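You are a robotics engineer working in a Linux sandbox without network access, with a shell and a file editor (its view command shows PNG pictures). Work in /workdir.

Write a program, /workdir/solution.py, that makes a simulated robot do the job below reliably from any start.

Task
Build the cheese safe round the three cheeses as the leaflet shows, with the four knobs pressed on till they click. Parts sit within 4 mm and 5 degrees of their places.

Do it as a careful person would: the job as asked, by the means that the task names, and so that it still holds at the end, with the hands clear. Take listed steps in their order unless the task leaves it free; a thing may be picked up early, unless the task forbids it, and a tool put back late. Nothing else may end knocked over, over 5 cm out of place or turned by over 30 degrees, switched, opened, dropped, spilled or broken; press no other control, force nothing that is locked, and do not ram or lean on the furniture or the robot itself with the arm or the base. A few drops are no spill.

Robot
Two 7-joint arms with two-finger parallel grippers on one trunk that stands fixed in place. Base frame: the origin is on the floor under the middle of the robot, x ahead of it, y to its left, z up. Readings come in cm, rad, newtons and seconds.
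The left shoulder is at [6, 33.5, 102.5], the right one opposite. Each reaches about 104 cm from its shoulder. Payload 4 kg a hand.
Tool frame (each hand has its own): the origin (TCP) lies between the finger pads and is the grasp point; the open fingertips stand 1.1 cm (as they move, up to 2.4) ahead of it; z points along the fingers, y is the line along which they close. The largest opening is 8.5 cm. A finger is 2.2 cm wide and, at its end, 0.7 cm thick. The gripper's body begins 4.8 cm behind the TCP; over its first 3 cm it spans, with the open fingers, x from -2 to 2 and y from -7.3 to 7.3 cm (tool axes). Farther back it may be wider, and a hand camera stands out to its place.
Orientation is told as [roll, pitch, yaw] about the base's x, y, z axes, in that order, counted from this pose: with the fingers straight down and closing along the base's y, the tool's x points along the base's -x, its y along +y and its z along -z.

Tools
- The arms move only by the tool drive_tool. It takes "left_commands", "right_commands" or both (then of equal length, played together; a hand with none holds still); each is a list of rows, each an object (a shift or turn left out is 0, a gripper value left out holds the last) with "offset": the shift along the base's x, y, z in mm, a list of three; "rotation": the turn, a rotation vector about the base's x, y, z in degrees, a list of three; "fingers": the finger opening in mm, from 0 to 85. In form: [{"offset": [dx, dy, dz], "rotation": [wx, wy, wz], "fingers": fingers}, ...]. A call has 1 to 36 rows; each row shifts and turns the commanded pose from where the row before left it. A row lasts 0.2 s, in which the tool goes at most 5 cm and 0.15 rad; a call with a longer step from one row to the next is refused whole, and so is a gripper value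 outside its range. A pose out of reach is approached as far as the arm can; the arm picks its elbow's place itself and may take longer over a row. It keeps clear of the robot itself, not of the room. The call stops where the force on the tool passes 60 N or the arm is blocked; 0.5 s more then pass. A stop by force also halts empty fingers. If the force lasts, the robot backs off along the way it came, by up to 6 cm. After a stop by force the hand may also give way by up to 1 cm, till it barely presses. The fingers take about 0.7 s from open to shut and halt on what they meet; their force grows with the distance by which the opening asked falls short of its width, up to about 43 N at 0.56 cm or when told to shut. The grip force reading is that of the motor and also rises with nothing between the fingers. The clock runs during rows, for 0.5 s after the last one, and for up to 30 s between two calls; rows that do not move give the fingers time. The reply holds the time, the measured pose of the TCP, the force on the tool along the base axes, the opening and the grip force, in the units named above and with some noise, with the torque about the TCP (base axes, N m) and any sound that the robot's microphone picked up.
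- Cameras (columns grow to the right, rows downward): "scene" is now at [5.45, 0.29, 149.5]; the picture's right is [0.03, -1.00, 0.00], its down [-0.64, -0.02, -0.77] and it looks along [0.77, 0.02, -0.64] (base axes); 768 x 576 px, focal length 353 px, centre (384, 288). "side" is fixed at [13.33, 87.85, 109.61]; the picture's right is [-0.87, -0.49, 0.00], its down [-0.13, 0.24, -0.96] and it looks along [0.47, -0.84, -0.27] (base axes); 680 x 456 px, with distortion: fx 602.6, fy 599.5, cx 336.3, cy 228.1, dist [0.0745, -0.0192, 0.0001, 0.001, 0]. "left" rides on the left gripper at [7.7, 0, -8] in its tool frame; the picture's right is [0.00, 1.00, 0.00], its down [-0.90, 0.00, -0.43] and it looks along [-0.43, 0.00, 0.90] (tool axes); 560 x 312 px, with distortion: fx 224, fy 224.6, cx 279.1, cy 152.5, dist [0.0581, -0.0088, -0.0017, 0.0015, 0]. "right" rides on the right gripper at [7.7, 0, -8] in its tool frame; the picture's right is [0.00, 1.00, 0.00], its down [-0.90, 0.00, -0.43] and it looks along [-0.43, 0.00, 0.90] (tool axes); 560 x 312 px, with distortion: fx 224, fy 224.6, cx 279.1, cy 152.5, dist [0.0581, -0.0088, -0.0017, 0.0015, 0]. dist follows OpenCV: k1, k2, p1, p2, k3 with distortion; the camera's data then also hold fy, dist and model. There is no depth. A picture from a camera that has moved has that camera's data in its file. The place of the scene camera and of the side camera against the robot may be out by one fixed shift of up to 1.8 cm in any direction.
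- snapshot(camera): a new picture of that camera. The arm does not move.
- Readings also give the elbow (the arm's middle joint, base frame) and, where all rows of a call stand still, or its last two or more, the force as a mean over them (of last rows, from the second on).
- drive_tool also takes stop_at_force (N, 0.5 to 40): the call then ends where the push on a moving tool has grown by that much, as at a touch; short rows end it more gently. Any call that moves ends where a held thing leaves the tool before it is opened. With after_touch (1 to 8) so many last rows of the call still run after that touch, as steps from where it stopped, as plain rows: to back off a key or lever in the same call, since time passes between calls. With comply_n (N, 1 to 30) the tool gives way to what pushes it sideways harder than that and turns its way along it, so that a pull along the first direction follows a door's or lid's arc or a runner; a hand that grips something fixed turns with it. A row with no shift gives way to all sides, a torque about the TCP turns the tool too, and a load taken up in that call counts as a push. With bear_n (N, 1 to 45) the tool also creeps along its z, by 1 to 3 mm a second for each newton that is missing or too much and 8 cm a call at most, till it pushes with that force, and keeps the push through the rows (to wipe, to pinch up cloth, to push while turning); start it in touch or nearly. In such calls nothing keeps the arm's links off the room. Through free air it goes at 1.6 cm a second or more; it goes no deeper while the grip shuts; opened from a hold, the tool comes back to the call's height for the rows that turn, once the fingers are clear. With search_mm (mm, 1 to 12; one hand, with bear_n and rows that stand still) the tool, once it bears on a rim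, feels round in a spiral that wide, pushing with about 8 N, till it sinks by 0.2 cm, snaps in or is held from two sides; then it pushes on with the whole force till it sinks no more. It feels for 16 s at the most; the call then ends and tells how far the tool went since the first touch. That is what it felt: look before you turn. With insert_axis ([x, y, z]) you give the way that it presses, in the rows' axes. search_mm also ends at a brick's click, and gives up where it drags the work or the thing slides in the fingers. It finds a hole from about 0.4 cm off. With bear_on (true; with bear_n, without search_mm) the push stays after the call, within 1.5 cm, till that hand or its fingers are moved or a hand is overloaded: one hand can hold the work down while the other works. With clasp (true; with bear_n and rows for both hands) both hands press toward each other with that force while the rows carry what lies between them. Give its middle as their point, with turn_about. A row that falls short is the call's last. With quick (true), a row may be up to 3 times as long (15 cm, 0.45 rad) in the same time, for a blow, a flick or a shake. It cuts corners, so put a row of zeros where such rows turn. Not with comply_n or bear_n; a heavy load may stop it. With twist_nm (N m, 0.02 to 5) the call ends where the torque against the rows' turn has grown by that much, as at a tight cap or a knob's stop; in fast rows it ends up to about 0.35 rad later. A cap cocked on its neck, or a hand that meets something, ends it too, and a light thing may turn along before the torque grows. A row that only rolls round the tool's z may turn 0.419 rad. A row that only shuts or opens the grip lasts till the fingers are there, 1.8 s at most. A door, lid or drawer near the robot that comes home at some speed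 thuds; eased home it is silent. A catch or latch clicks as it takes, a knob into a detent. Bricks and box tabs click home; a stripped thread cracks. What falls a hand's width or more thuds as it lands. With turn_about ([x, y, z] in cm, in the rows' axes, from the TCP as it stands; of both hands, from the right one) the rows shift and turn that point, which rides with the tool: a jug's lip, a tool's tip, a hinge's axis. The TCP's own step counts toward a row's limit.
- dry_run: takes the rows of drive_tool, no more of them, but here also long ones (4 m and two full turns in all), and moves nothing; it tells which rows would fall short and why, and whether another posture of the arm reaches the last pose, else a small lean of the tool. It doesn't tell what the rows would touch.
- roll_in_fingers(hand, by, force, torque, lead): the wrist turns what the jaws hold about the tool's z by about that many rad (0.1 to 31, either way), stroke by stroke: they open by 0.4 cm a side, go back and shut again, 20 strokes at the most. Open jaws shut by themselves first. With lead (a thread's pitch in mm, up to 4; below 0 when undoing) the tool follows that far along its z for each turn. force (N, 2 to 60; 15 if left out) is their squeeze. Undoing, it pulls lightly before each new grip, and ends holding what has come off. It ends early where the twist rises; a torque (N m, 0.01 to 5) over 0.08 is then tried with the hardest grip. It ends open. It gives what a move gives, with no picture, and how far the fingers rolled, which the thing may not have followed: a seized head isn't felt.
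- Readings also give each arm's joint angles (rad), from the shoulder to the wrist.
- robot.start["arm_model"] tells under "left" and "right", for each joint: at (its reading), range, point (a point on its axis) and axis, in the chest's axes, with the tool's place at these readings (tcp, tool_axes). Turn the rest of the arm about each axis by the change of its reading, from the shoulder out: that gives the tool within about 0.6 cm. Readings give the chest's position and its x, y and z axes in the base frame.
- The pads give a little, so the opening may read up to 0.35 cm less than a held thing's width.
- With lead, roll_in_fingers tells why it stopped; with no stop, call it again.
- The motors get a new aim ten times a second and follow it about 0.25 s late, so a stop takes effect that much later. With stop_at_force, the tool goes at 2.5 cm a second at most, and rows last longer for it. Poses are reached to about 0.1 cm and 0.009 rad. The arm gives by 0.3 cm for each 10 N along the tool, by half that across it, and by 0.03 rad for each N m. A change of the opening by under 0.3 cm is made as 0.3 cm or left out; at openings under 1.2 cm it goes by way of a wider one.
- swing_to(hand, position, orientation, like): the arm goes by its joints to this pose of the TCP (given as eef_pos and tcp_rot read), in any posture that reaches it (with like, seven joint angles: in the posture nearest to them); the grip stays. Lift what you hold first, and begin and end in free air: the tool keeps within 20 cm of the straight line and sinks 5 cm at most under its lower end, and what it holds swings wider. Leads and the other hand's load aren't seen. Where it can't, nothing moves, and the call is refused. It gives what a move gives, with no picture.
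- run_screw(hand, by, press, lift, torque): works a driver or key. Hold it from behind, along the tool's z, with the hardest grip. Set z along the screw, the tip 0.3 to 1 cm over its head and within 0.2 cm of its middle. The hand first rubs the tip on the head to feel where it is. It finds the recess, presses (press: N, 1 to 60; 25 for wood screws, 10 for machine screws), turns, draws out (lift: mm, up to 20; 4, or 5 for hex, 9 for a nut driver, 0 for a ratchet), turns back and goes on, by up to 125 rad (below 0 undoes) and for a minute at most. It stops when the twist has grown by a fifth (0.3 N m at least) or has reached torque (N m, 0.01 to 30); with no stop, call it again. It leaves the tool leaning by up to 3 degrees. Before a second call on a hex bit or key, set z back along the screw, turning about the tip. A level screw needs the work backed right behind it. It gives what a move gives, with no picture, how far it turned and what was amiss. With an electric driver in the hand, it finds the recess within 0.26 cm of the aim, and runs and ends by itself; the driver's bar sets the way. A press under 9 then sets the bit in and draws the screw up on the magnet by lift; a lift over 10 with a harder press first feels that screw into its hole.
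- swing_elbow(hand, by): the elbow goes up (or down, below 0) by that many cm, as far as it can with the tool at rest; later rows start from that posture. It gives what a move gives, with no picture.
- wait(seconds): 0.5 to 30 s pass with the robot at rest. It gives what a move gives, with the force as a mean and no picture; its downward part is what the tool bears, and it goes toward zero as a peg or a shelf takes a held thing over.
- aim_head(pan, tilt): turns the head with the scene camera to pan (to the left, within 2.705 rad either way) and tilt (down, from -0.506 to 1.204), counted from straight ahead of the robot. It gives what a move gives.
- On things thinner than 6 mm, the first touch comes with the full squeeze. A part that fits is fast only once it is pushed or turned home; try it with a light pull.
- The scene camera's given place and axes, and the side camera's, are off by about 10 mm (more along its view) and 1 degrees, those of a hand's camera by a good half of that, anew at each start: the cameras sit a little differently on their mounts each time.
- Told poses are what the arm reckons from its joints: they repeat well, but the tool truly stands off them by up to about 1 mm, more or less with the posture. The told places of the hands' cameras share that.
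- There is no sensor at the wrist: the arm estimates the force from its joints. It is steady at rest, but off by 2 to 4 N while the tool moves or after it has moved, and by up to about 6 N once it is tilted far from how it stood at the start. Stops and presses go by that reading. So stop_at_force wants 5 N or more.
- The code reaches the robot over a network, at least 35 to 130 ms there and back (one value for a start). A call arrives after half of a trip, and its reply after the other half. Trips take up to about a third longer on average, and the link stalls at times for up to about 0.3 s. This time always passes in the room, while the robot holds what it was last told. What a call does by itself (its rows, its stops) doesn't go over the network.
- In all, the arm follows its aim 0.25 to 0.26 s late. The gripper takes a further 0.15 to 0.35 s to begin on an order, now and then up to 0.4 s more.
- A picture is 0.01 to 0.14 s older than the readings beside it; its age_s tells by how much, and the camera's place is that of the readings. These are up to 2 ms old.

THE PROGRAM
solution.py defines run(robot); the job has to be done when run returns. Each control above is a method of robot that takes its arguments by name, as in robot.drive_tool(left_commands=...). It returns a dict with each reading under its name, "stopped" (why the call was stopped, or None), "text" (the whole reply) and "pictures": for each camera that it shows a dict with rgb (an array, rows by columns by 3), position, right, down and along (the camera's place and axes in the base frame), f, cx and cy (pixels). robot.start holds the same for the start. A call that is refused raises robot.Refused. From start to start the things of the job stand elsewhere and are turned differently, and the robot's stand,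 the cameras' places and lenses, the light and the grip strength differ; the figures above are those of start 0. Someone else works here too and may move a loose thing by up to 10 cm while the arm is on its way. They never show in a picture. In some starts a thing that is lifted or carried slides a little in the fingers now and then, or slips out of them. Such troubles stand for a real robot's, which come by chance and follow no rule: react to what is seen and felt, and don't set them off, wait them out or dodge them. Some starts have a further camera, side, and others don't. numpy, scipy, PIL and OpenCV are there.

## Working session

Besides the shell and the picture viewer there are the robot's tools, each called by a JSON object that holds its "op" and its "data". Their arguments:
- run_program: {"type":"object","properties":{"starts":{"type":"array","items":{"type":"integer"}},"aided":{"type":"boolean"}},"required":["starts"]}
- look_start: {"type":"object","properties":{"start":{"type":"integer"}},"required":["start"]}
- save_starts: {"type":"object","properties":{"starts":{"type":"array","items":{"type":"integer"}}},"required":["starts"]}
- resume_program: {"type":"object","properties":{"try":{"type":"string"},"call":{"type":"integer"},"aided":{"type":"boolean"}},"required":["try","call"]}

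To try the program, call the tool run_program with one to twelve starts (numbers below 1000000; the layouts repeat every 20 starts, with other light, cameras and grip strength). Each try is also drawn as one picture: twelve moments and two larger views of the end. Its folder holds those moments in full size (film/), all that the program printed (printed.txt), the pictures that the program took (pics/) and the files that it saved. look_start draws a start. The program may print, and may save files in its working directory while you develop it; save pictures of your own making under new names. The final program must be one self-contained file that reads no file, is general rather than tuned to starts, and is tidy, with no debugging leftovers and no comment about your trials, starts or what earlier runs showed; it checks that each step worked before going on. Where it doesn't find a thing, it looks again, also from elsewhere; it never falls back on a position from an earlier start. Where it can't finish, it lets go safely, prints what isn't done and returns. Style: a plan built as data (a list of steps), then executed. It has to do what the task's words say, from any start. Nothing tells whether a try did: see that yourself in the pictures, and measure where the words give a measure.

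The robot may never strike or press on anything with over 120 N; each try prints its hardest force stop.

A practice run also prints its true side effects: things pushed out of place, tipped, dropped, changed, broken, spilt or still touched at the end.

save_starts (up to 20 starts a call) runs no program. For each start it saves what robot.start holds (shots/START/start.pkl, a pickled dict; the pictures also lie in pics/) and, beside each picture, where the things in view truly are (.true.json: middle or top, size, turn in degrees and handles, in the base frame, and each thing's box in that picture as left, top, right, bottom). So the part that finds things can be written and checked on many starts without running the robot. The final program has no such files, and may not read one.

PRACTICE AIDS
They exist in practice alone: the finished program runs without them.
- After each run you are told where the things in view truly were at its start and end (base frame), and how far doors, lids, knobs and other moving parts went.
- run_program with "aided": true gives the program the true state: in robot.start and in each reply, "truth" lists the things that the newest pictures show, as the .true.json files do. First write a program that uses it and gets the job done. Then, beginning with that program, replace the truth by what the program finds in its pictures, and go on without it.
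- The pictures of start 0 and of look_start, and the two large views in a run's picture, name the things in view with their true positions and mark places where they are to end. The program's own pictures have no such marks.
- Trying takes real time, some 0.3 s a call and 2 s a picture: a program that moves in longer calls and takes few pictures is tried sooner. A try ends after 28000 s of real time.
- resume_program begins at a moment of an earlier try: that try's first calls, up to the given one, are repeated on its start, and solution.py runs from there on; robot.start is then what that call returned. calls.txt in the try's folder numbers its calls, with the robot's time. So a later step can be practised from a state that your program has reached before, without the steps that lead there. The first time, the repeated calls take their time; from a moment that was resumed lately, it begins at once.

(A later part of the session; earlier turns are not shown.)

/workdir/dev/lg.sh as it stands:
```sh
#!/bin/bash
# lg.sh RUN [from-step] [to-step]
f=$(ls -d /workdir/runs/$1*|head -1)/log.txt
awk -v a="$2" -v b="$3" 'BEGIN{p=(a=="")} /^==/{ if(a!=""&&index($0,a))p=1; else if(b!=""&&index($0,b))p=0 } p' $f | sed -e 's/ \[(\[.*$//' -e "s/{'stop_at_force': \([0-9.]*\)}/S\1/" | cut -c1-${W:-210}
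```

{"op": "run_program", "data": {"starts": [60,65,64,69], "aided": true}}

```text
start 60: the program ran to its end; ended at 1789 s after 1401 calls; force stops 0; side effects: none; picture: runs/046_start60/film.png
truly, at the start (base frame, cm): cheese safe floor middle [67.4, 3.0, 75.3], turned -104.0 degrees; grooved post middle [58.7, -20.6, 81.4], turned -92.0 degrees; grooved post middle [58.5, -25.8, 81.4], turned -2.0 degrees; grooved post middle [58.3, -31.0, 81.4], turned -92.0 degrees; grooved post middle [58.2, -36.2, 81.4], turned -2.0 degrees; gauze panel middle [64.5, -28.6, 79.3], turned -92.0 degrees; gauze panel middle [68.5, -28.7, 79.3], turned -92.0 degrees; gauze panel middle [72.5, -28.8, 79.3], turned -92.0 degrees; sliding gauze door middle [76.8, -29.0, 81.1], turned -92.0 degrees; small camembert middle [57.2, 48.2, 75.7], turned -12.0 degrees; blue cheese wedge middle [55.6, 40.5, 76.0], turned -12.0 degrees; waxed gouda block middle [54.2, 33.8, 75.7], turned -12.0 degrees; cheese safe roof middle [71.1, 37.8, 76.5], turned -102.0 degrees; brass knob middle [52.5, -20.4, 75.4], turned -92.0 degrees; brass knob middle [52.3, -25.6, 75.4], turned -92.0 degrees; brass knob middle [52.1, -30.8, 75.4], turned -92.0 degrees
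truly, at the end (base frame, cm): cheese safe floor middle [58.4, 9.1, 75.3], turned -104.0 degrees; grooved post middle [63.7, 0.3, 81.9], turned -104.0 degrees; grooved post middle [67.2, 14.3, 81.9], turned -14.0 degrees; grooved post middle [53.3, 17.8, 81.9], turned 75.0 degrees; grooved post middle [49.7, 3.9, 81.9], turned 166.0 degrees; gauze panel middle [60.3, 16.0, 81.5], turned -14.0 degrees; gauze panel middle [65.5, 7.3, 81.5], turned -105.0 degrees; gauze panel middle [56.7, 2.1, 81.5], turned -14.0 degrees; sliding gauze door middle [51.5, 10.9, 83.3], turned -104.0 degrees; small camembert middle [61.5, 11.2, 77.9], turned -25.0 degrees; blue cheese wedge middle [59.9, 5.2, 78.2], turned -15.0 degrees; waxed gouda block middle [55.1, 9.9, 77.9], turned 76.0 degrees; cheese safe roof middle [58.4, 9.1, 88.7], turned -104.0 degrees; brass knob middle [68.0, 14.7, 88.9], turned 135.0 degrees; brass knob middle [64.1, -0.4, 88.9], turned -105.0 degrees; brass knob middle [52.8, 18.6, 88.9], turned -16.0 degrees
The cheese safe is built.

start 65: the program ran to its end; ended at 1134 s after 891 calls; force stops 0; side effects: none; picture: runs/046_start65/film.png
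truly, at the start (base frame, cm): cheese safe floor middle [48.5, -1.0, 75.3], turned -94.0 degrees; grooved post middle [39.1, -23.6, 81.4], turned -80.0 degrees; grooved post middle [40.0, -28.8, 81.4], turned 10.0 degrees; grooved post middle [40.9, -33.9, 81.4], turned -80.0 degrees; grooved post middle [41.8, -39.0, 81.4], turned 10.0 degrees; gauze panel middle [46.5, -30.3, 79.3], turned -80.0 degrees; gauze panel middle [50.4, -29.6, 79.3], turned -80.0 degrees; gauze panel middle [54.3, -28.9, 79.3], turned -80.0 degrees; sliding gauze door middle [58.6, -28.1, 81.1], turned -80.0 degrees; small camembert middle [35.4, 39.6, 75.7], turned -10.0 degrees; blue cheese wedge middle [34.0, 31.9, 76.0], turned -10.0 degrees; waxed gouda block middle [32.8, 25.1, 75.7], turned -10.0 degrees; cheese safe roof middle [49.5, 29.7, 76.5], turned -100.0 degrees; brass knob middle [33.0, -24.7, 75.4], turned -80.0 degrees; brass knob middle [33.9, -29.8, 75.4], turned -80.0 degrees; brass knob middle [34.8, -35.0, 75.4], turned -80.0 degrees
truly, at the end (base frame, cm): cheese safe floor middle [48.5, -1.0, 75.3], turned -94.0 degrees; grooved post middle [55.1, -8.7, 81.9], turned -94.0 degrees; grooved post middle [56.2, 5.7, 81.9], turned -4.0 degrees; grooved post middle [40.8, -7.6, 81.9], turned 176.0 degrees; grooved post middle [41.8, 6.8, 81.9], turned 86.0 degrees; gauze panel middle [46.5, -30.3, 79.3], turned -80.0 degrees; gauze panel middle [50.4, -29.6, 79.3], turned -80.0 degrees; gauze panel middle [54.3, -28.9, 79.3], turned -80.0 degrees; sliding gauze door middle [58.6, -28.1, 81.1], turned -80.0 degrees; small camembert middle [51.1, 1.7, 77.9], turned -13.0 degrees; blue cheese wedge middle [50.6, -4.6, 78.2], turned -5.0 degrees; waxed gouda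 block middle [44.6, -0.2, 77.9], turned 85.0 degrees; cheese safe roof middle [49.5, 29.7, 76.5], turned -100.0 degrees; brass knob middle [33.0, -24.7, 75.4], turned -80.0 degrees; brass knob middle [33.9, -29.8, 75.4], turned -80.0 degrees; brass knob middle [34.8, -35.0, 75.4], turned -80.0 degrees
Stopped: the gouda is not where it was seen. Not done: set down the gouda block; check the camembert; check the blue cheese wedge; slide in the left panel; slide in the back panel; slide in the right panel; put on the roof; slide in the door; press on the back left knob; press on the back right knob; press on the front left knob; press on the front right knob; take the hands clear

start 64: the program ran to its end; ended at 1105 s after 855 calls; force stops 0; side effects: none; picture: runs/046_start64/film.png
truly, at the start (base frame, cm): cheese safe floor middle [68.9, -6.2, 75.3], turned -88.0 degrees; grooved post middle [59.1, -27.3, 81.4], turned -97.0 degrees; grooved post middle [58.5, -32.5, 81.4], turned -7.0 degrees; grooved post middle [57.9, -37.6, 81.4], turned -97.0 degrees; grooved post middle [57.3, -42.8, 81.4], turned -7.0 degrees; gauze panel middle [64.2, -35.8, 79.3], turned -97.0 degrees; gauze panel middle [68.2, -36.2, 79.3], turned -97.0 degrees; gauze panel middle [72.2, -36.7, 79.3], turned -97.0 degrees; sliding gauze door middle [76.4, -37.2, 81.1], turned -97.0 degrees; small camembert middle [58.0, 35.5, 75.7], turned -19.0 degrees; blue cheese wedge middle [55.5, 28.1, 76.0], turned -19.0 degrees; waxed gouda block middle [53.3, 21.5, 75.7], turned -19.0 degrees; cheese safe roof middle [70.5, 23.5, 76.5], turned -109.0 degrees; brass knob middle [52.9, -26.6, 75.4], turned -97.0 degrees; brass knob middle [52.3, -31.8, 75.4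], turned -97.0 degrees; brass knob middle [51.7, -36.9, 75.4], turned -97.0 degrees
truly, at the end (base frame, cm): cheese safe floor middle [60.5, -6.3, 75.3], turned -88.0 degrees; grooved post middle [67.4, 1.2, 81.9], turned 2.0 degrees; grooved post middle [68.0, -13.2, 81.9], turned -88.0 degrees; grooved post middle [53.6, -13.8, 81.9], turned -178.0 degrees; grooved post middle [53.0, 0.6, 81.9], turned 92.0 degrees; gauze panel middle [64.2, -35.8, 79.3], turned -97.0 degrees; gauze panel middle [68.2, -36.2, 79.3], turned -97.0 degrees; gauze panel middle [72.2, -36.7, 79.3], turned -97.0 degrees; sliding gauze door middle [76.5, -37.2, 81.1], turned -97.0 degrees; small camembert middle [62.8, -3.5, 77.9], turned -15.0 degrees; blue cheese wedge middle [63.1, -9.6, 78.2], turned 2.0 degrees; waxed gouda block middle [56.5, -6.2, 77.9], turned 92.0 degrees; cheese safe roof middle [70.5, 23.5, 76.5], turned -109.0 degrees; brass knob middle [52.9, -26.6, 75.4], turned -97.0 degrees; brass knob middle [52.3, -31.8, 75.4], turned -97.0 degrees; brass knob middle [51.7, -36.9, 75.4], turned -97.0 degrees
Stopped: the gouda is not where it was seen. Not done: set down the gouda block; check the camembert; check the blue cheese wedge; slide in the left panel; slide in the back panel; slide in the right panel; put on the roof; slide in the door; press on the back left knob; press on the back right knob; press on the front left knob; press on the front right knob; take the hands clear

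start 69: the program ran to its end; ended at 1791 s after 1344 calls; force stops 0; side effects: none; picture: runs/046_start69/film.png
truly, at the start (base frame, cm): cheese safe floor middle [53.9, -5.0, 75.3], turned -91.0 degrees; grooved post middle [45.0, -29.6, 81.4], turned -97.0 degrees; grooved post middle [44.4, -34.7, 81.4], turned -7.0 degrees; grooved post middle [43.8, -39.9, 81.4], turned -97.0 degrees; grooved post middle [43.2, -45.1, 81.4], turned -7.0 degrees; gauze panel middle [50.2, -38.0, 79.3], turned -97.0 degrees; gauze panel middle [54.1, -38.5, 79.3], turned -97.0 degrees; gauze panel middle [58.1, -39.0, 79.3], turned -97.0 degrees; sliding gauze door middle [62.4, -39.5, 81.1], turned -97.0 degrees; small camembert middle [42.2, 36.2, 75.7], turned -10.0 degrees; blue cheese wedge middle [40.8, 28.5, 76.0], turned -10.0 degrees; waxed gouda block middle [39.6, 21.7, 75.7], turned -10.0 degrees; cheese safe roof middle [56.4, 26.2, 76.5], turned -100.0 degrees; brass knob middle [38.9, -28.8, 75.4], turned -97.0 degrees; brass knob middle [38.3, -34.0, 75.4], turned -97.0 degrees; brass knob middle [37.7, -39.2, 75.4], turned -97.0 degrees
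truly, at the end (base frame, cm): cheese safe floor middle [53.9, -5.0, 75.3], turned -91.0 degrees; grooved post middle [61.3, 2.0, 82.0], turned -2.0 degrees; grooved post middle [46.9, 2.4, 81.9], turned 89.0 degrees; grooved post middle [60.9, -12.4, 81.9], turned -91.0 degrees; grooved post middle [46.5, -12.0, 82.0], turned 178.0 degrees; gauze panel middle [54.1, 2.2, 81.5], turned 178.0 degrees; gauze panel middle [61.1, -5.2, 81.5], turned -92.0 degrees; gauze panel middle [53.7, -12.2, 81.5], turned 179.0 degrees; sliding gauze door middle [46.8, -4.9, 83.3], turned -92.0 degrees; small camembert middle [56.3, -2.3, 77.9], turned -11.0 degrees; blue cheese wedge middle [56.3, -8.6, 78.2], turned -1.0 degrees; waxed gouda block middle [50.5, -5.0, 77.9], turned -91.0 degrees; cheese safe roof middle [53.9, -5.0, 88.7], turned -91.0 degrees; brass knob middle [61.5, -13.0, 88.9], turned -99.0 degrees; brass knob middle [61.9, 2.6, 88.9], turned -98.0 degrees; brass knob middle [45.9, -12.6, 88.9], turned -111.0 degrees
The cheese safe is built.
```

```bash
cd /workdir; W=190 dev/lg.sh 046_start69 "set down the gouda" "check the cam" | grep -v "^    squeeze"; echo; W=190 dev/lg.sh 046_start65 "set down the gouda" "check the cam" | grep -v "^    squeeze" | head -60
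```

```text
== set down the gouda block  (call 575, 607 s real)
  choose (39.55 21.81 74.37 y170.1 t0.0) pick h-10 lean 0 pitch 0 -> h89 cost 0.2 seat
  p70 near gouda [0.06 0.04 -0.04 | 0.0 0.0 -0.3] 0.91 (39.48 21.78 74.33 y169.8 t0.0)
    #583 t775 l S12 [39.46, 21.82, 77.49] F [-0.2, -0.1, -0.3] w 4.65 0.1  
  p71 twoview [-0.01 0.00 0.04 | 0.0 0.0 -0.0] 0.90 (39.49 21.78 74.37 y169.8 t0.0) last 0.89
  p72 held [0.10 -0.06 0.00 | -0.1 -1.5 0.1] 0.70 0.70
  p72 safe True (53.86 -4.95 74.00 y-1.5 t0.0) 0.77 0.77 0.77 0.77 0.77
  p73 held [-0.04 0.00 -0.00 | 0.1 0.5 0.0] 0.67 0.69
  p73 safe True (53.83 -5.01 74.00 y-1.5 t0.0) 0.74 0.74 0.74 0.74 0.74
  INJECT (-0.5, 0.3)
    #607 t804 l S8.0 [49.97, -4.73, 79.69] F [-1.0, -0.1, 0.6] w 2.75 2.2  
  lower -> True
  p74 safe True (53.84 -4.95 74.00 y-1.4 t0.0) 0.78 0.78 0.78 0.78 0.78
  p74 inspect [-0.38 -0.55 0.02 | 0.0 0.0 -0.0] 0.95
  p75 safe True (53.86 -4.96 74.00 y-1.4 t0.0) 0.75 0.75 0.75 0.75 0.75
  p75 inspect [-0.37 -0.52 -0.00 | -0.0 -0.0 -179.4] 0.96
  p76 safe True (53.85 -4.96 74.00 y-1.4 t0.0) 0.79 0.79 0.79 0.79 0.79
  p76 inspect [-0.37 -0.53 0.01 | -0.0 -0.0 -179.9] 0.88
  p77 safe True (53.84 -4.96 74.00 y-1.4 t0.0) 0.78 0.78 0.78 0.78 0.78
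  p77 inspect [-0.37 -0.53 0.04 | 0.0 0.0 0.7] 0.96
  p77 twoview [-0.00 0.00 -0.08 | 0.0 0.0 -0.4] 0.92 (49.92 -4.50 76.56 y-91.1 t0.0)
  TROUBLE Trouble('the gouda block is not on its seat')
== set down the gouda block  (call 636, 663 s real)
  choose (49.92 -4.50 76.56 y-91.1 t0.0) pick h-91 lean 0 pitch 0 -> h-91 cost 25.0 seat
  p78 near gouda [-0.03 -0.01 0.00 | 0.0 0.0 179.9] 0.93 (49.91 -4.47 76.56 y88.8 t0.0)
  choose (49.91 -4.47 76.56 y88.8 t0.0) pick h-91 lean 0 pitch 0 -> h89 cost 25.4 seat
  p79 near gouda [0.02 0.00 -0.01 | 0.0 0.0 0.2] 0.91 (49.91 -4.45 76.55 y89.0 t0.0)
    #649 t856 l S12 [49.92, -4.42, 79.67] F [-2.1, -0.5, 1.6] w 4.6 0.1  
  p80 twoview [-0.03 0.01 0.05 | 0.0 0.0 -0.2] 0.86 (49.90 -4.48 76.61 y88.8 t0.0) last 0.84
  p81 held [0.16 -0.08 0.00 | -0.0 -0.1 0.1] 0.59 0.59
  p81 safe True (53.82 -4.93 74.00 y-1.5 t0.0) 0.71 0.71 0.71 0.71 0.71
    #669 t881 l S8.0 [50.55, -4.99, 79.81] F [-1.5, 0.2, 1.4] w 2.75 1.6  
  lower -> True
  p82 safe True (53.85 -4.97 74.00 y-1.4 t0.0) 0.79 0.79 0.79 0.79 0.79
  p82 inspect [0.01 0.02 0.01 | 0.0 0.0 0.4] 0.95

== set down the gouda block  (call 567, 579 s real)
  choose (32.76 25.25 74.39 y170.6 t0.0) pick h-9 lean 0 pitch 0 -> h86 cost 2.5 seat
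  p72 near gouda [0.07 0.01 -0.04 | 0.0 0.0 -0.2] 0.87 (32.70 25.25 74.35 y170.4 t0.0)
    #575 t728 l S12 [32.68, 25.25, 77.5] F [-0.5, 0.6, 0.4] w 4.64 0.1  
  p73 twoview [-0.01 0.01 0.04 | 0.0 0.0 -0.1] 0.87 (32.71 25.24 74.39 y170.3 t0.0) last 0.89
  p74 held [0.13 -0.01 0.00 | -0.0 -1.7 -0.4] 0.74 0.75
  p74 safe True (48.43 -0.80 74.00 y-4.1 t0.0) 0.79 0.79 0.79 0.79 0.79
  p75 held [-0.03 -0.01 0.00 | 0.0 -0.4 -0.2] 0.62 0.62
  p75 safe True (48.45 -0.83 74.00 y-4.0 t0.0) 0.74 0.74 0.74 0.73 0.72
  INJECT (-0.5, 0.3)
    settle 5 [-0.05 -0.02 -0.02] J [ 0.9  0.8  0.2  1.6 -0.2  0.8 -2.1]
    #599 t752 l S8.0 [44.59, -0.41, 79.69] F [-0.2, 0.3, 2.0] w 2.77 1.0  
  lower -> True
  p76 safe True (48.44 -0.82 74.00 y-4.0 t0.0) 0.77 0.77 0.77 0.77 0.77
  p76 inspect [-0.47 -0.51 0.03 | 0.0 0.0 -0.7] 0.94
  p77 safe True (48.42 -0.82 74.00 y-3.9 t0.0) 0.73 0.72 0.72 0.72 0.72
  p77 inspect [-0.44 -0.49 0.00 | 0.0 0.0 179.9] 0.89
  p78 safe True (48.43 -0.85 74.00 y-4.1 t0.0) 0.75 0.75 0.75 0.75 0.75
  p78 inspect [-0.46 -0.50 0.02 | 0.0 0.0 -0.7] 0.88
  p79 safe True (48.46 -0.82 74.00 y-4.0 t0.0) 0.70 0.70 0.70 0.70 0.70
  p79 inspect [-0.43 -0.50 0.01 | 0.0 0.0 -0.9] 0.94
  p79 twoview [-0.00 -0.02 -0.02 | 0.0 0.0 0.0] 0.89 (44.58 -0.12 76.59 y-94.8 t0.0)
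  TROUBLE Trouble('the gouda block is not on its seat')
== set down the gouda block  (call 628, 628 s real)
  choose (44.58 -0.12 76.59 y-94.8 t0.0) pick h-95 lean 0 pitch 0 -> h-94 cost 25.0 seat
  p80 near gouda [-0.02 -0.02 -0.02 | 0.0 0.0 179.7] 0.91 (44.56 -0.10 76.57 y84.9 t0.0)
  choose (44.56 -0.10 76.57 y84.9 t0.0) pick h85 lean 0 pitch 0 -> h-94 cost 25.4 seat
  p81 near gouda [-0.03 -0.07 0.02 | -0.0 -0.0 -179.5] 0.87 (44.63 -0.13 76.59 y-94.7 t0.0)
  choose (44.63 -0.13 76.59 y-94.7 t0.0) pick h-95 lean 0 pitch 0 -> h-94 cost 25.0 seat
  p82 near gouda [-0.04 -0.08 -0.04 | 0.0 0.0 179.6] 0.95 (44.55 -0.08 76.54 y85.0 t0.0)
  choose (44.55 -0.08 76.54 y85.0 t0.0) pick h85 lean 0 pitch 0 -> h-94 cost 25.4 seat
  p83 near gouda [-0.03 -0.06 0.05 | -0.0 -0.0 -179.7] 0.85 (44.61 -0.12 76.59 y-94.7 t0.0)
  choose (44.61 -0.12 76.59 y-94.7 t0.0) pick h-95 lean 0 pitch 0 -> h-94 cost 25.0 seat
  p84 near gouda [-0.05 -0.03 -0.07 | 0.0 0.0 179.7] 0.95 (44.58 -0.07 76.52 y85.0 t0.0)
  choose (44.58 -0.07 76.52 y85.0 t0.0) pick h85 lean 0 pitch 0 -> h-94 cost 25.4 seat
  p85 near gouda [-0.08 -0.03 0.06 | -0.0 -0.0 -179.9] 0.88 (44.60 -0.15 76.58 y-94.9 t0.0)
  TROUBLE Trouble('the gouda is not where it was seen')
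== set down the gouda block  (call 680, 667 s real)
  choose (44.60 -0.15 76.58 y-94.9 t0.0) pick h-95 lean 0 pitch 0 -> h-94 cost 25.0 seat
  p86 near gouda [-0.07 -0.06 -0.06 | 0.0 0.0 179.9] 0.94 (44.55 -0.07 76.53 y85.0 t0.0)
  choose (44.55 -0.07 76.53 y85.0 t0.0) pick h85 lean 0 pitch 0 -> h-94 cost 25.4 seat
  p87 near gouda [-0.04 -0.04 0.08 | -0.0 -0.0 -179.9] 0.85 (44.59 -0.12 76.60 y-94.9 t0.0)
  choose (44.59 -0.12 76.60 y-94.9 t0.0) pick h-95 lean 0 pitch 0 -> h-94 cost 25.0 seat
  p88 near gouda [-0.06 -0.04 -0.10 | 0.0 0.0 179.9] 0.94 (44.56 -0.06 76.50 y85.1 t0.0)
  choose (44.56 -0.06 76.50 y85.1 t0.0) pick h85 lean 0 pitch 0 -> h-94 cost 25.4 seat
  p89 near gouda [-0.09 -0.05 0.09 | 0.0 0.0 179.9] 0.88 (44.61 -0.15 76.59 y-95.0 t0.0)
  choose (44.61 -0.15 76.59 y-95.0 t0.0) pick h-95 lean 0 pitch 0 -> h-94 cost 25.0 seat
  p90 near gouda [-0.08 -0.05 -0.05 | -0.0 -0.0 -179.9] 0.96 (44.56 -0.07 76.54 y85.1 t0.0)
  choose (44.56 -0.07 76.54 y85.1 t0.0) pick h85 lean 0 pitch 0 -> h-94 cost 25.4 seat
  p91 near gouda [-0.06 -0.05 0.03 | -0.0 -0.0 -179.9] 0.86 (44.61 -0.13 76.57 y-94.8 t0.0)
  TROUBLE Trouble('the gouda is not where it was seen')
== set down the gouda block  (call 732, 706 s real)
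  choose (44.61 -0.13 76.57 y-94.8 t0.0) pick h-95 lean 0 pitch 0 -> h-94 cost 25.0 seat
  p92 near gouda [-0.03 -0.04 -0.03 | 0.0 0.0 179.9] 0.93 (44.57 -0.10 76.54 y85.1 t0.0)
  choose (44.57 -0.10 76.54 y85.1 t0.0) pick h85 lean 0 pitch 0 -> h-94 cost 25.4 seat
  p93 near gouda [-0.03 -0.06 0.05 | -0.0 -0.0 -179.9] 0.86 (44.63 -0.14 76.59 y-94.8 t0.0)
  choose (44.63 -0.14 76.59 y-94.8 t0.0) pick h-95 lean 0 pitch 0 -> h-94 cost 25.0 seat
  p94 near gouda [-0.07 -0.06 -0.08 | 0.0 0.0 179.9] 0.93 (44.57 -0.06 76.51 y85.1 t0.0)
  choose (44.57 -0.06 76.51 y85.1 t0.0) pick h85 lean 0 pitch 0 -> h-94 cost 25.4 seat
  p95 near gouda [-0.10 -0.04 0.06 | -0.0 -0.0 -180.0] 0.87 (44.60 -0.16 76.57 y-94.9 t0.0)
```

```bash
cd /workdir; for s in 60 69 64 65; do echo "#### $s"; W=150 dev/lg.sh 046_start$s | grep "^==\|INJECT\|lower ->\|TROUBLE\|PUTDOWN\|SURVEY\|held \[\|pulled" | grep -v "calibr\|find the\|aside" | sed -e 's/  (call.*//' | head -120; done | cut -c1-110 | head -230
```

```text
#### 60
== bring the floor within reach
  pulled 9.5 (58.35 9.15 74.00 y-13.8 t0.0)
== note where the rack is
== stand the back left post
  p26 held [0.01 0.07 0.03 | 0.0 -0.1 0.0] 0.81 0.81
  p27 held [-0.02 0.01 0.01 | -0.0 0.1 -0.1] 0.81 0.81
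  INJECT (0.4, 0)
  lower -> False
  p28 held [0.00 -0.03 0.03 | 0.0 0.0 -0.1] 0.80 0.80
  lower -> True
== stand the back right post
  p32 held [-0.09 0.05 0.05 | 0.2 0.5 -0.1] 0.88 0.88
  p33 held [-0.00 0.03 0.02 | 0.0 0.1 -0.1] 0.89 0.89
  INJECT (0.2, 0.2)
  lower -> False
  p34 held [0.01 -0.02 -0.02 | -0.1 -0.1 -0.1] 0.90 0.91
  lower -> True
== stand the front left post
  p38 held [-0.02 0.05 -0.08 | -0.2 -0.2 -0.2] 0.83 0.84
  p39 held [-0.04 0.01 -0.02 | -0.0 -0.0 -0.1] 0.86 0.87
  INJECT (0, -0.8)
  lower -> False
  p40 held [0.01 0.01 -0.01 | 0.2 -0.1 -0.1] 0.87 0.87
  lower -> True
== stand the front right post
  p44 held [-0.21 0.05 0.12 | 0.0 0.3 -0.1] 0.88 0.89
  p45 held [0.02 -0.02 -0.01 | -0.0 0.1 0.0] 0.85 0.86
  lower -> True
== set down the camembert
  p52 held [-0.02 0.05 0.00 | -0.0 -0.0 -0.0] 0.64 0.64
  p53 held [0.00 0.00 -0.00 | 0.0 -0.0 0.0] 0.64 0.64
  INJECT (0.6, 0)
  lower -> True
  TROUBLE Trouble('the camembert is not on its seat')
== set down the camembert
  p60 held [-0.02 -0.07 0.00 | 0.2 0.0 0.0] 0.78 0.78
  lower -> True
== set down the blue cheese wedge
  p64 held [-0.04 0.05 0.00 | -0.1 -0.3 -0.0] 0.67 0.67
  p65 held [0.03 0.01 -0.00 | -0.1 0.2 0.0] 0.66 0.66
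  INJECT (0, -0.6)
  lower -> True
  TROUBLE Trouble('the blue cheese wedge is not on its seat')
== set down the blue cheese wedge
  p72 held [-0.04 -0.00 -0.00 | -0.1 0.2 -0.0] 0.73 0.73
  lower -> True
== set down the gouda block
  p76 held [0.13 0.02 -0.00 | -0.1 -0.5 -0.2] 0.72 0.72
  p77 held [0.03 0.05 0.00 | 0.0 0.0 -0.1] 0.65 0.65
  INJECT (-0.5, 0.3)
  lower -> True
  TROUBLE Trouble('the gouda block is not on its seat')
== set down the gouda block
  p88 held [-0.01 0.06 -0.00 | 0.1 0.1 -0.2] 0.64 0.64
  lower -> True
== check the camembert
== check the blue cheese wedge
== slide in the left panel
  lower -> True
== slide in the back panel
  lower -> True
== slide in the right panel
  lower -> True
== put on the roof
  p119 held [-0.00 0.02 0.01 | -0.1 0.1 -0.5] 0.86 0.86
  INJECT (0.3, 0.4)
  lower -> False
  PUTDOWN (71.14 37.90 74.39 y-11.7 t0.0)
  TROUBLE Trouble('the roof would not go in')
== put on the roof
  p123 held [0.01 0.01 -0.01 | 0.5 0.1 -0.5] 0.83 0.83
  lower -> True
== slide in the door
  lower -> True
== press on the back left knob
  p136 held [0.34 0.08 -0.30 | -0.1 -0.0 0.0] 0.84 0.84
  p137 held [0.32 0.08 -0.30 | -0.1 -0.0 -0.0] 0.82 0.82 2VIEWS
  INJECT (0.4, 0)
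  lower -> False
  p138 held [0.03 0.01 -0.06 | -0.0 -0.0 -0.0] 0.81 0.81
  lower -> True
  TROUBLE Trouble('the knob did not click')
== press on the back left knob
  TROUBLE Trouble('the knob did not click')
== press on the back left knob
  TROUBLE Trouble('the knob did not click')
== press on the back left knob
  TROUBLE Trouble('the knob did not click')
== press on the back left knob
== press on the back right knob
  p148 held [0.01 0.04 -0.01 | -0.0 -0.0 0.0] 0.87 0.87
  INJECT (0, 0.8)
  lower -> False
  p149 held [-0.01 0.03 -0.04 | 0.1 -0.0 -0.0] 0.92 0.92
  lower -> True
== press on the front left knob
  p155 held [-0.01 0.08 -0.12 | -0.0 0.0 0.0] 0.84 0.85
  INJECT (0.2, 0.2)
  lower -> True
== press on the front right knob
  p161 held [-0.09 0.05 0.03 | 0.0 0.0 0.0] 0.90 0.90
  lower -> True
== take the hands clear
#### 69
== bring the floor within reach
== note where the rack is
== stand the back left post
  p22 held [0.03 -0.03 0.08 | -0.2 -0.3 0.0] 0.89 0.89
  p23 held [0.02 0.03 0.04 | -0.1 0.1 0.0] 0.88 0.89
  INJECT (0.4, 0)
  lower -> False
  p24 held [-0.03 -0.01 -0.00 | 0.1 -0.1 0.0] 0.91 0.91
  lower -> True
== stand the back right post
  p28 held [-0.15 -0.07 0.19 | -0.0 0.7 -0.0] 0.92 0.92
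  p29 held [0.03 0.01 -0.05 | -0.0 -0.1 0.1] 0.87 0.87
  INJECT (0.2, 0.2)
  lower -> False
  p30 held [-0.02 0.04 0.02 | 0.1 0.5 0.0] 0.89 0.89
  lower -> True
== stand the front left post
  p34 held [-0.19 0.09 0.12 | -0.2 0.7 0.0] 0.83 0.85
  p35 held [-0.01 -0.03 0.00 | -0.0 0.2 -0.0] 0.87 0.87
  INJECT (0, -0.8)
  lower -> False
  p36 held [0.02 -0.04 0.00 | 0.3 -0.4 -0.0] 0.84 0.85
  lower -> True
== stand the front right post
  p40 held [-0.12 -0.06 0.01 | 0.1 0.4 -0.1] 0.88 0.88
  p41 held [0.03 -0.01 -0.02 | -0.1 -0.1 0.1] 0.84 0.85
  lower -> True
== set down the camembert
  p48 held [-0.06 -0.06 -0.00 | 0.0 0.0 0.0] 0.80 0.80
  p49 held [0.04 -0.03 0.00 | -0.1 0.0 0.0] 0.83 0.83
  INJECT (0.6, 0)
  lower -> True
  TROUBLE Trouble('the camembert is not on its seat')
== set down the camembert
  p56 held [-0.03 -0.06 -0.00 | -0.0 0.0 0.0] 0.68 0.68
  lower -> True
== set down the blue cheese wedge
  p60 held [-0.04 0.06 -0.00 | 0.1 -0.6 -0.1] 0.71 0.71
  p61 held [0.01 0.02 0.00 | 0.0 0.1 0.0] 0.74 0.74
  INJECT (0, -0.6)
  lower -> True
  TROUBLE Trouble('the blue cheese wedge is not on its seat')
== set down the blue cheese wedge
  p68 held [-0.01 0.08 0.00 | 0.1 -0.7 0.0] 0.83 0.83
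  lower -> True
== set down the gouda block
  p72 held [0.10 -0.06 0.00 | -0.1 -1.5 0.1] 0.70 0.70
  p73 held [-0.04 0.00 -0.00 | 0.1 0.5 0.0] 0.67 0.69
  INJECT (-0.5, 0.3)
  lower -> True
  TROUBLE Trouble('the gouda block is not on its seat')
== set down the gouda block
  p81 held [0.16 -0.08 0.00 | -0.0 -0.1 0.1] 0.59 0.59
  lower -> True
== check the camembert
== check the blue cheese wedge
== slide in the left panel
  lower -> True
== slide in the back panel
  lower -> True
== slide in the right panel
  lower -> True
== put on the roof
  p112 held [0.24 -0.02 0.07 | -0.7 -0.2 0.2] 0.42 0.42
  INJECT (0.3, 0.4)
  lower -> False
  PUTDOWN (56.30 26.24 74.41 y-10.3 t0.0)
  TROUBLE Trouble('the roof would not go in')
== put on the roof
  p116 held [0.00 -0.05 -0.03 | -0.0 0.1 -0.0] 0.87 0.87
  lower -> True
== slide in the door
  lower -> True
== press on the back left knob
  p128 held [0.09 -0.02 -0.11 | 0.0 0.0 0.0] 0.87 0.87
  INJECT (0.4, 0)
  lower -> True
== press on the back right knob
  p133 held [0.03 0.00 -0.12 | 0.0 0.0 0.0] 0.85 0.85
  INJECT (0, 0.8)
  lower -> False
  p134 held [-0.00 -0.00 0.03 | -0.0 0.0 0.0] 0.87 0.87
  lower -> True
== press on the front left knob
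  TROUBLE Trouble('the right hand lost its part')
== press on the front left knob
  p145 SURVEY [('lying', '(37.81 -40.28 74.57 y-95.1 t0.0)')]
  p148 SURVEY [('upright', '(37.09 -44.21 74.54 y-0.0 t0.0)')]
  p151 held [0.06 -0.06 0.01 | -0.0 0.0 -0.0] 0.90 0.90
  INJECT (0.2, 0.2)
  lower -> True
== press on the front right knob
  PUTDOWN (38.68 -36.49 74.40 y-95.1 t0.0)
  p158 SURVEY [('lying', '(38.78 -36.39 74.55 y-95.6 t0.0)')]
  PUTDOWN (38.55 -37.53 75.43 y-95.6 t72.0)
  p163 SURVEY [('upright', '(38.75 -36.18 74.52 y-0.0 t0.0)')]
  p166 held [0.02 0.08 -0.02 | -0.0 -0.0 -0.0] 0.84 0.84
  lower -> True
== take the hands clear
#### 64
== bring the floor within reach
  pulled 7.5 (60.70 -5.57 74.00 y2.1 t0.0)
== note where the rack is
== stand the back left post
  p25 held [0.11 -0.06 0.02 | -0.2 0.1 -0.2] 0.85 0.85
  p26 held [-0.02 0.00 0.00 | -0.1 0.0 -0.1] 0.89 0.89
  INJECT (0.4, 0)
  lower -> False
  p27 held [0.01 0.02 -0.00 | 0.1 -0.1 -0.1] 0.88 0.88
  lower -> True
== stand the back right post
  p31 held [-0.09 -0.03 0.00 | 0.2 0.0 0.0] 0.77 0.77
  p32 held [0.05 -0.03 -0.02 | 0.0 -0.1 -0.0] 0.79 0.79
  INJECT (0.2, 0.2)
  lower -> False
  p33 held [-0.04 0.02 0.06 | -0.1 0.3 0.1] 0.78 0.80
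  lower -> False
  p34 held [-0.00 0.01 0.00 | -0.1 -0.1 0.1] 0.81 0.82
  lower -> False
  p35 held [0.02 -0.02 -0.00 | -0.0 -0.2 0.0] 0.83 0.83
  lower -> True
== stand the front left post
  p39 held [-0.08 -0.02 0.15 | -0.2 0.7 -0.0] 0.81 0.81
  p40 held [0.02 -0.04 -0.02 | -0.0 0.1 -0.2] 0.83 0.83
  INJECT (0, -0.8)
```

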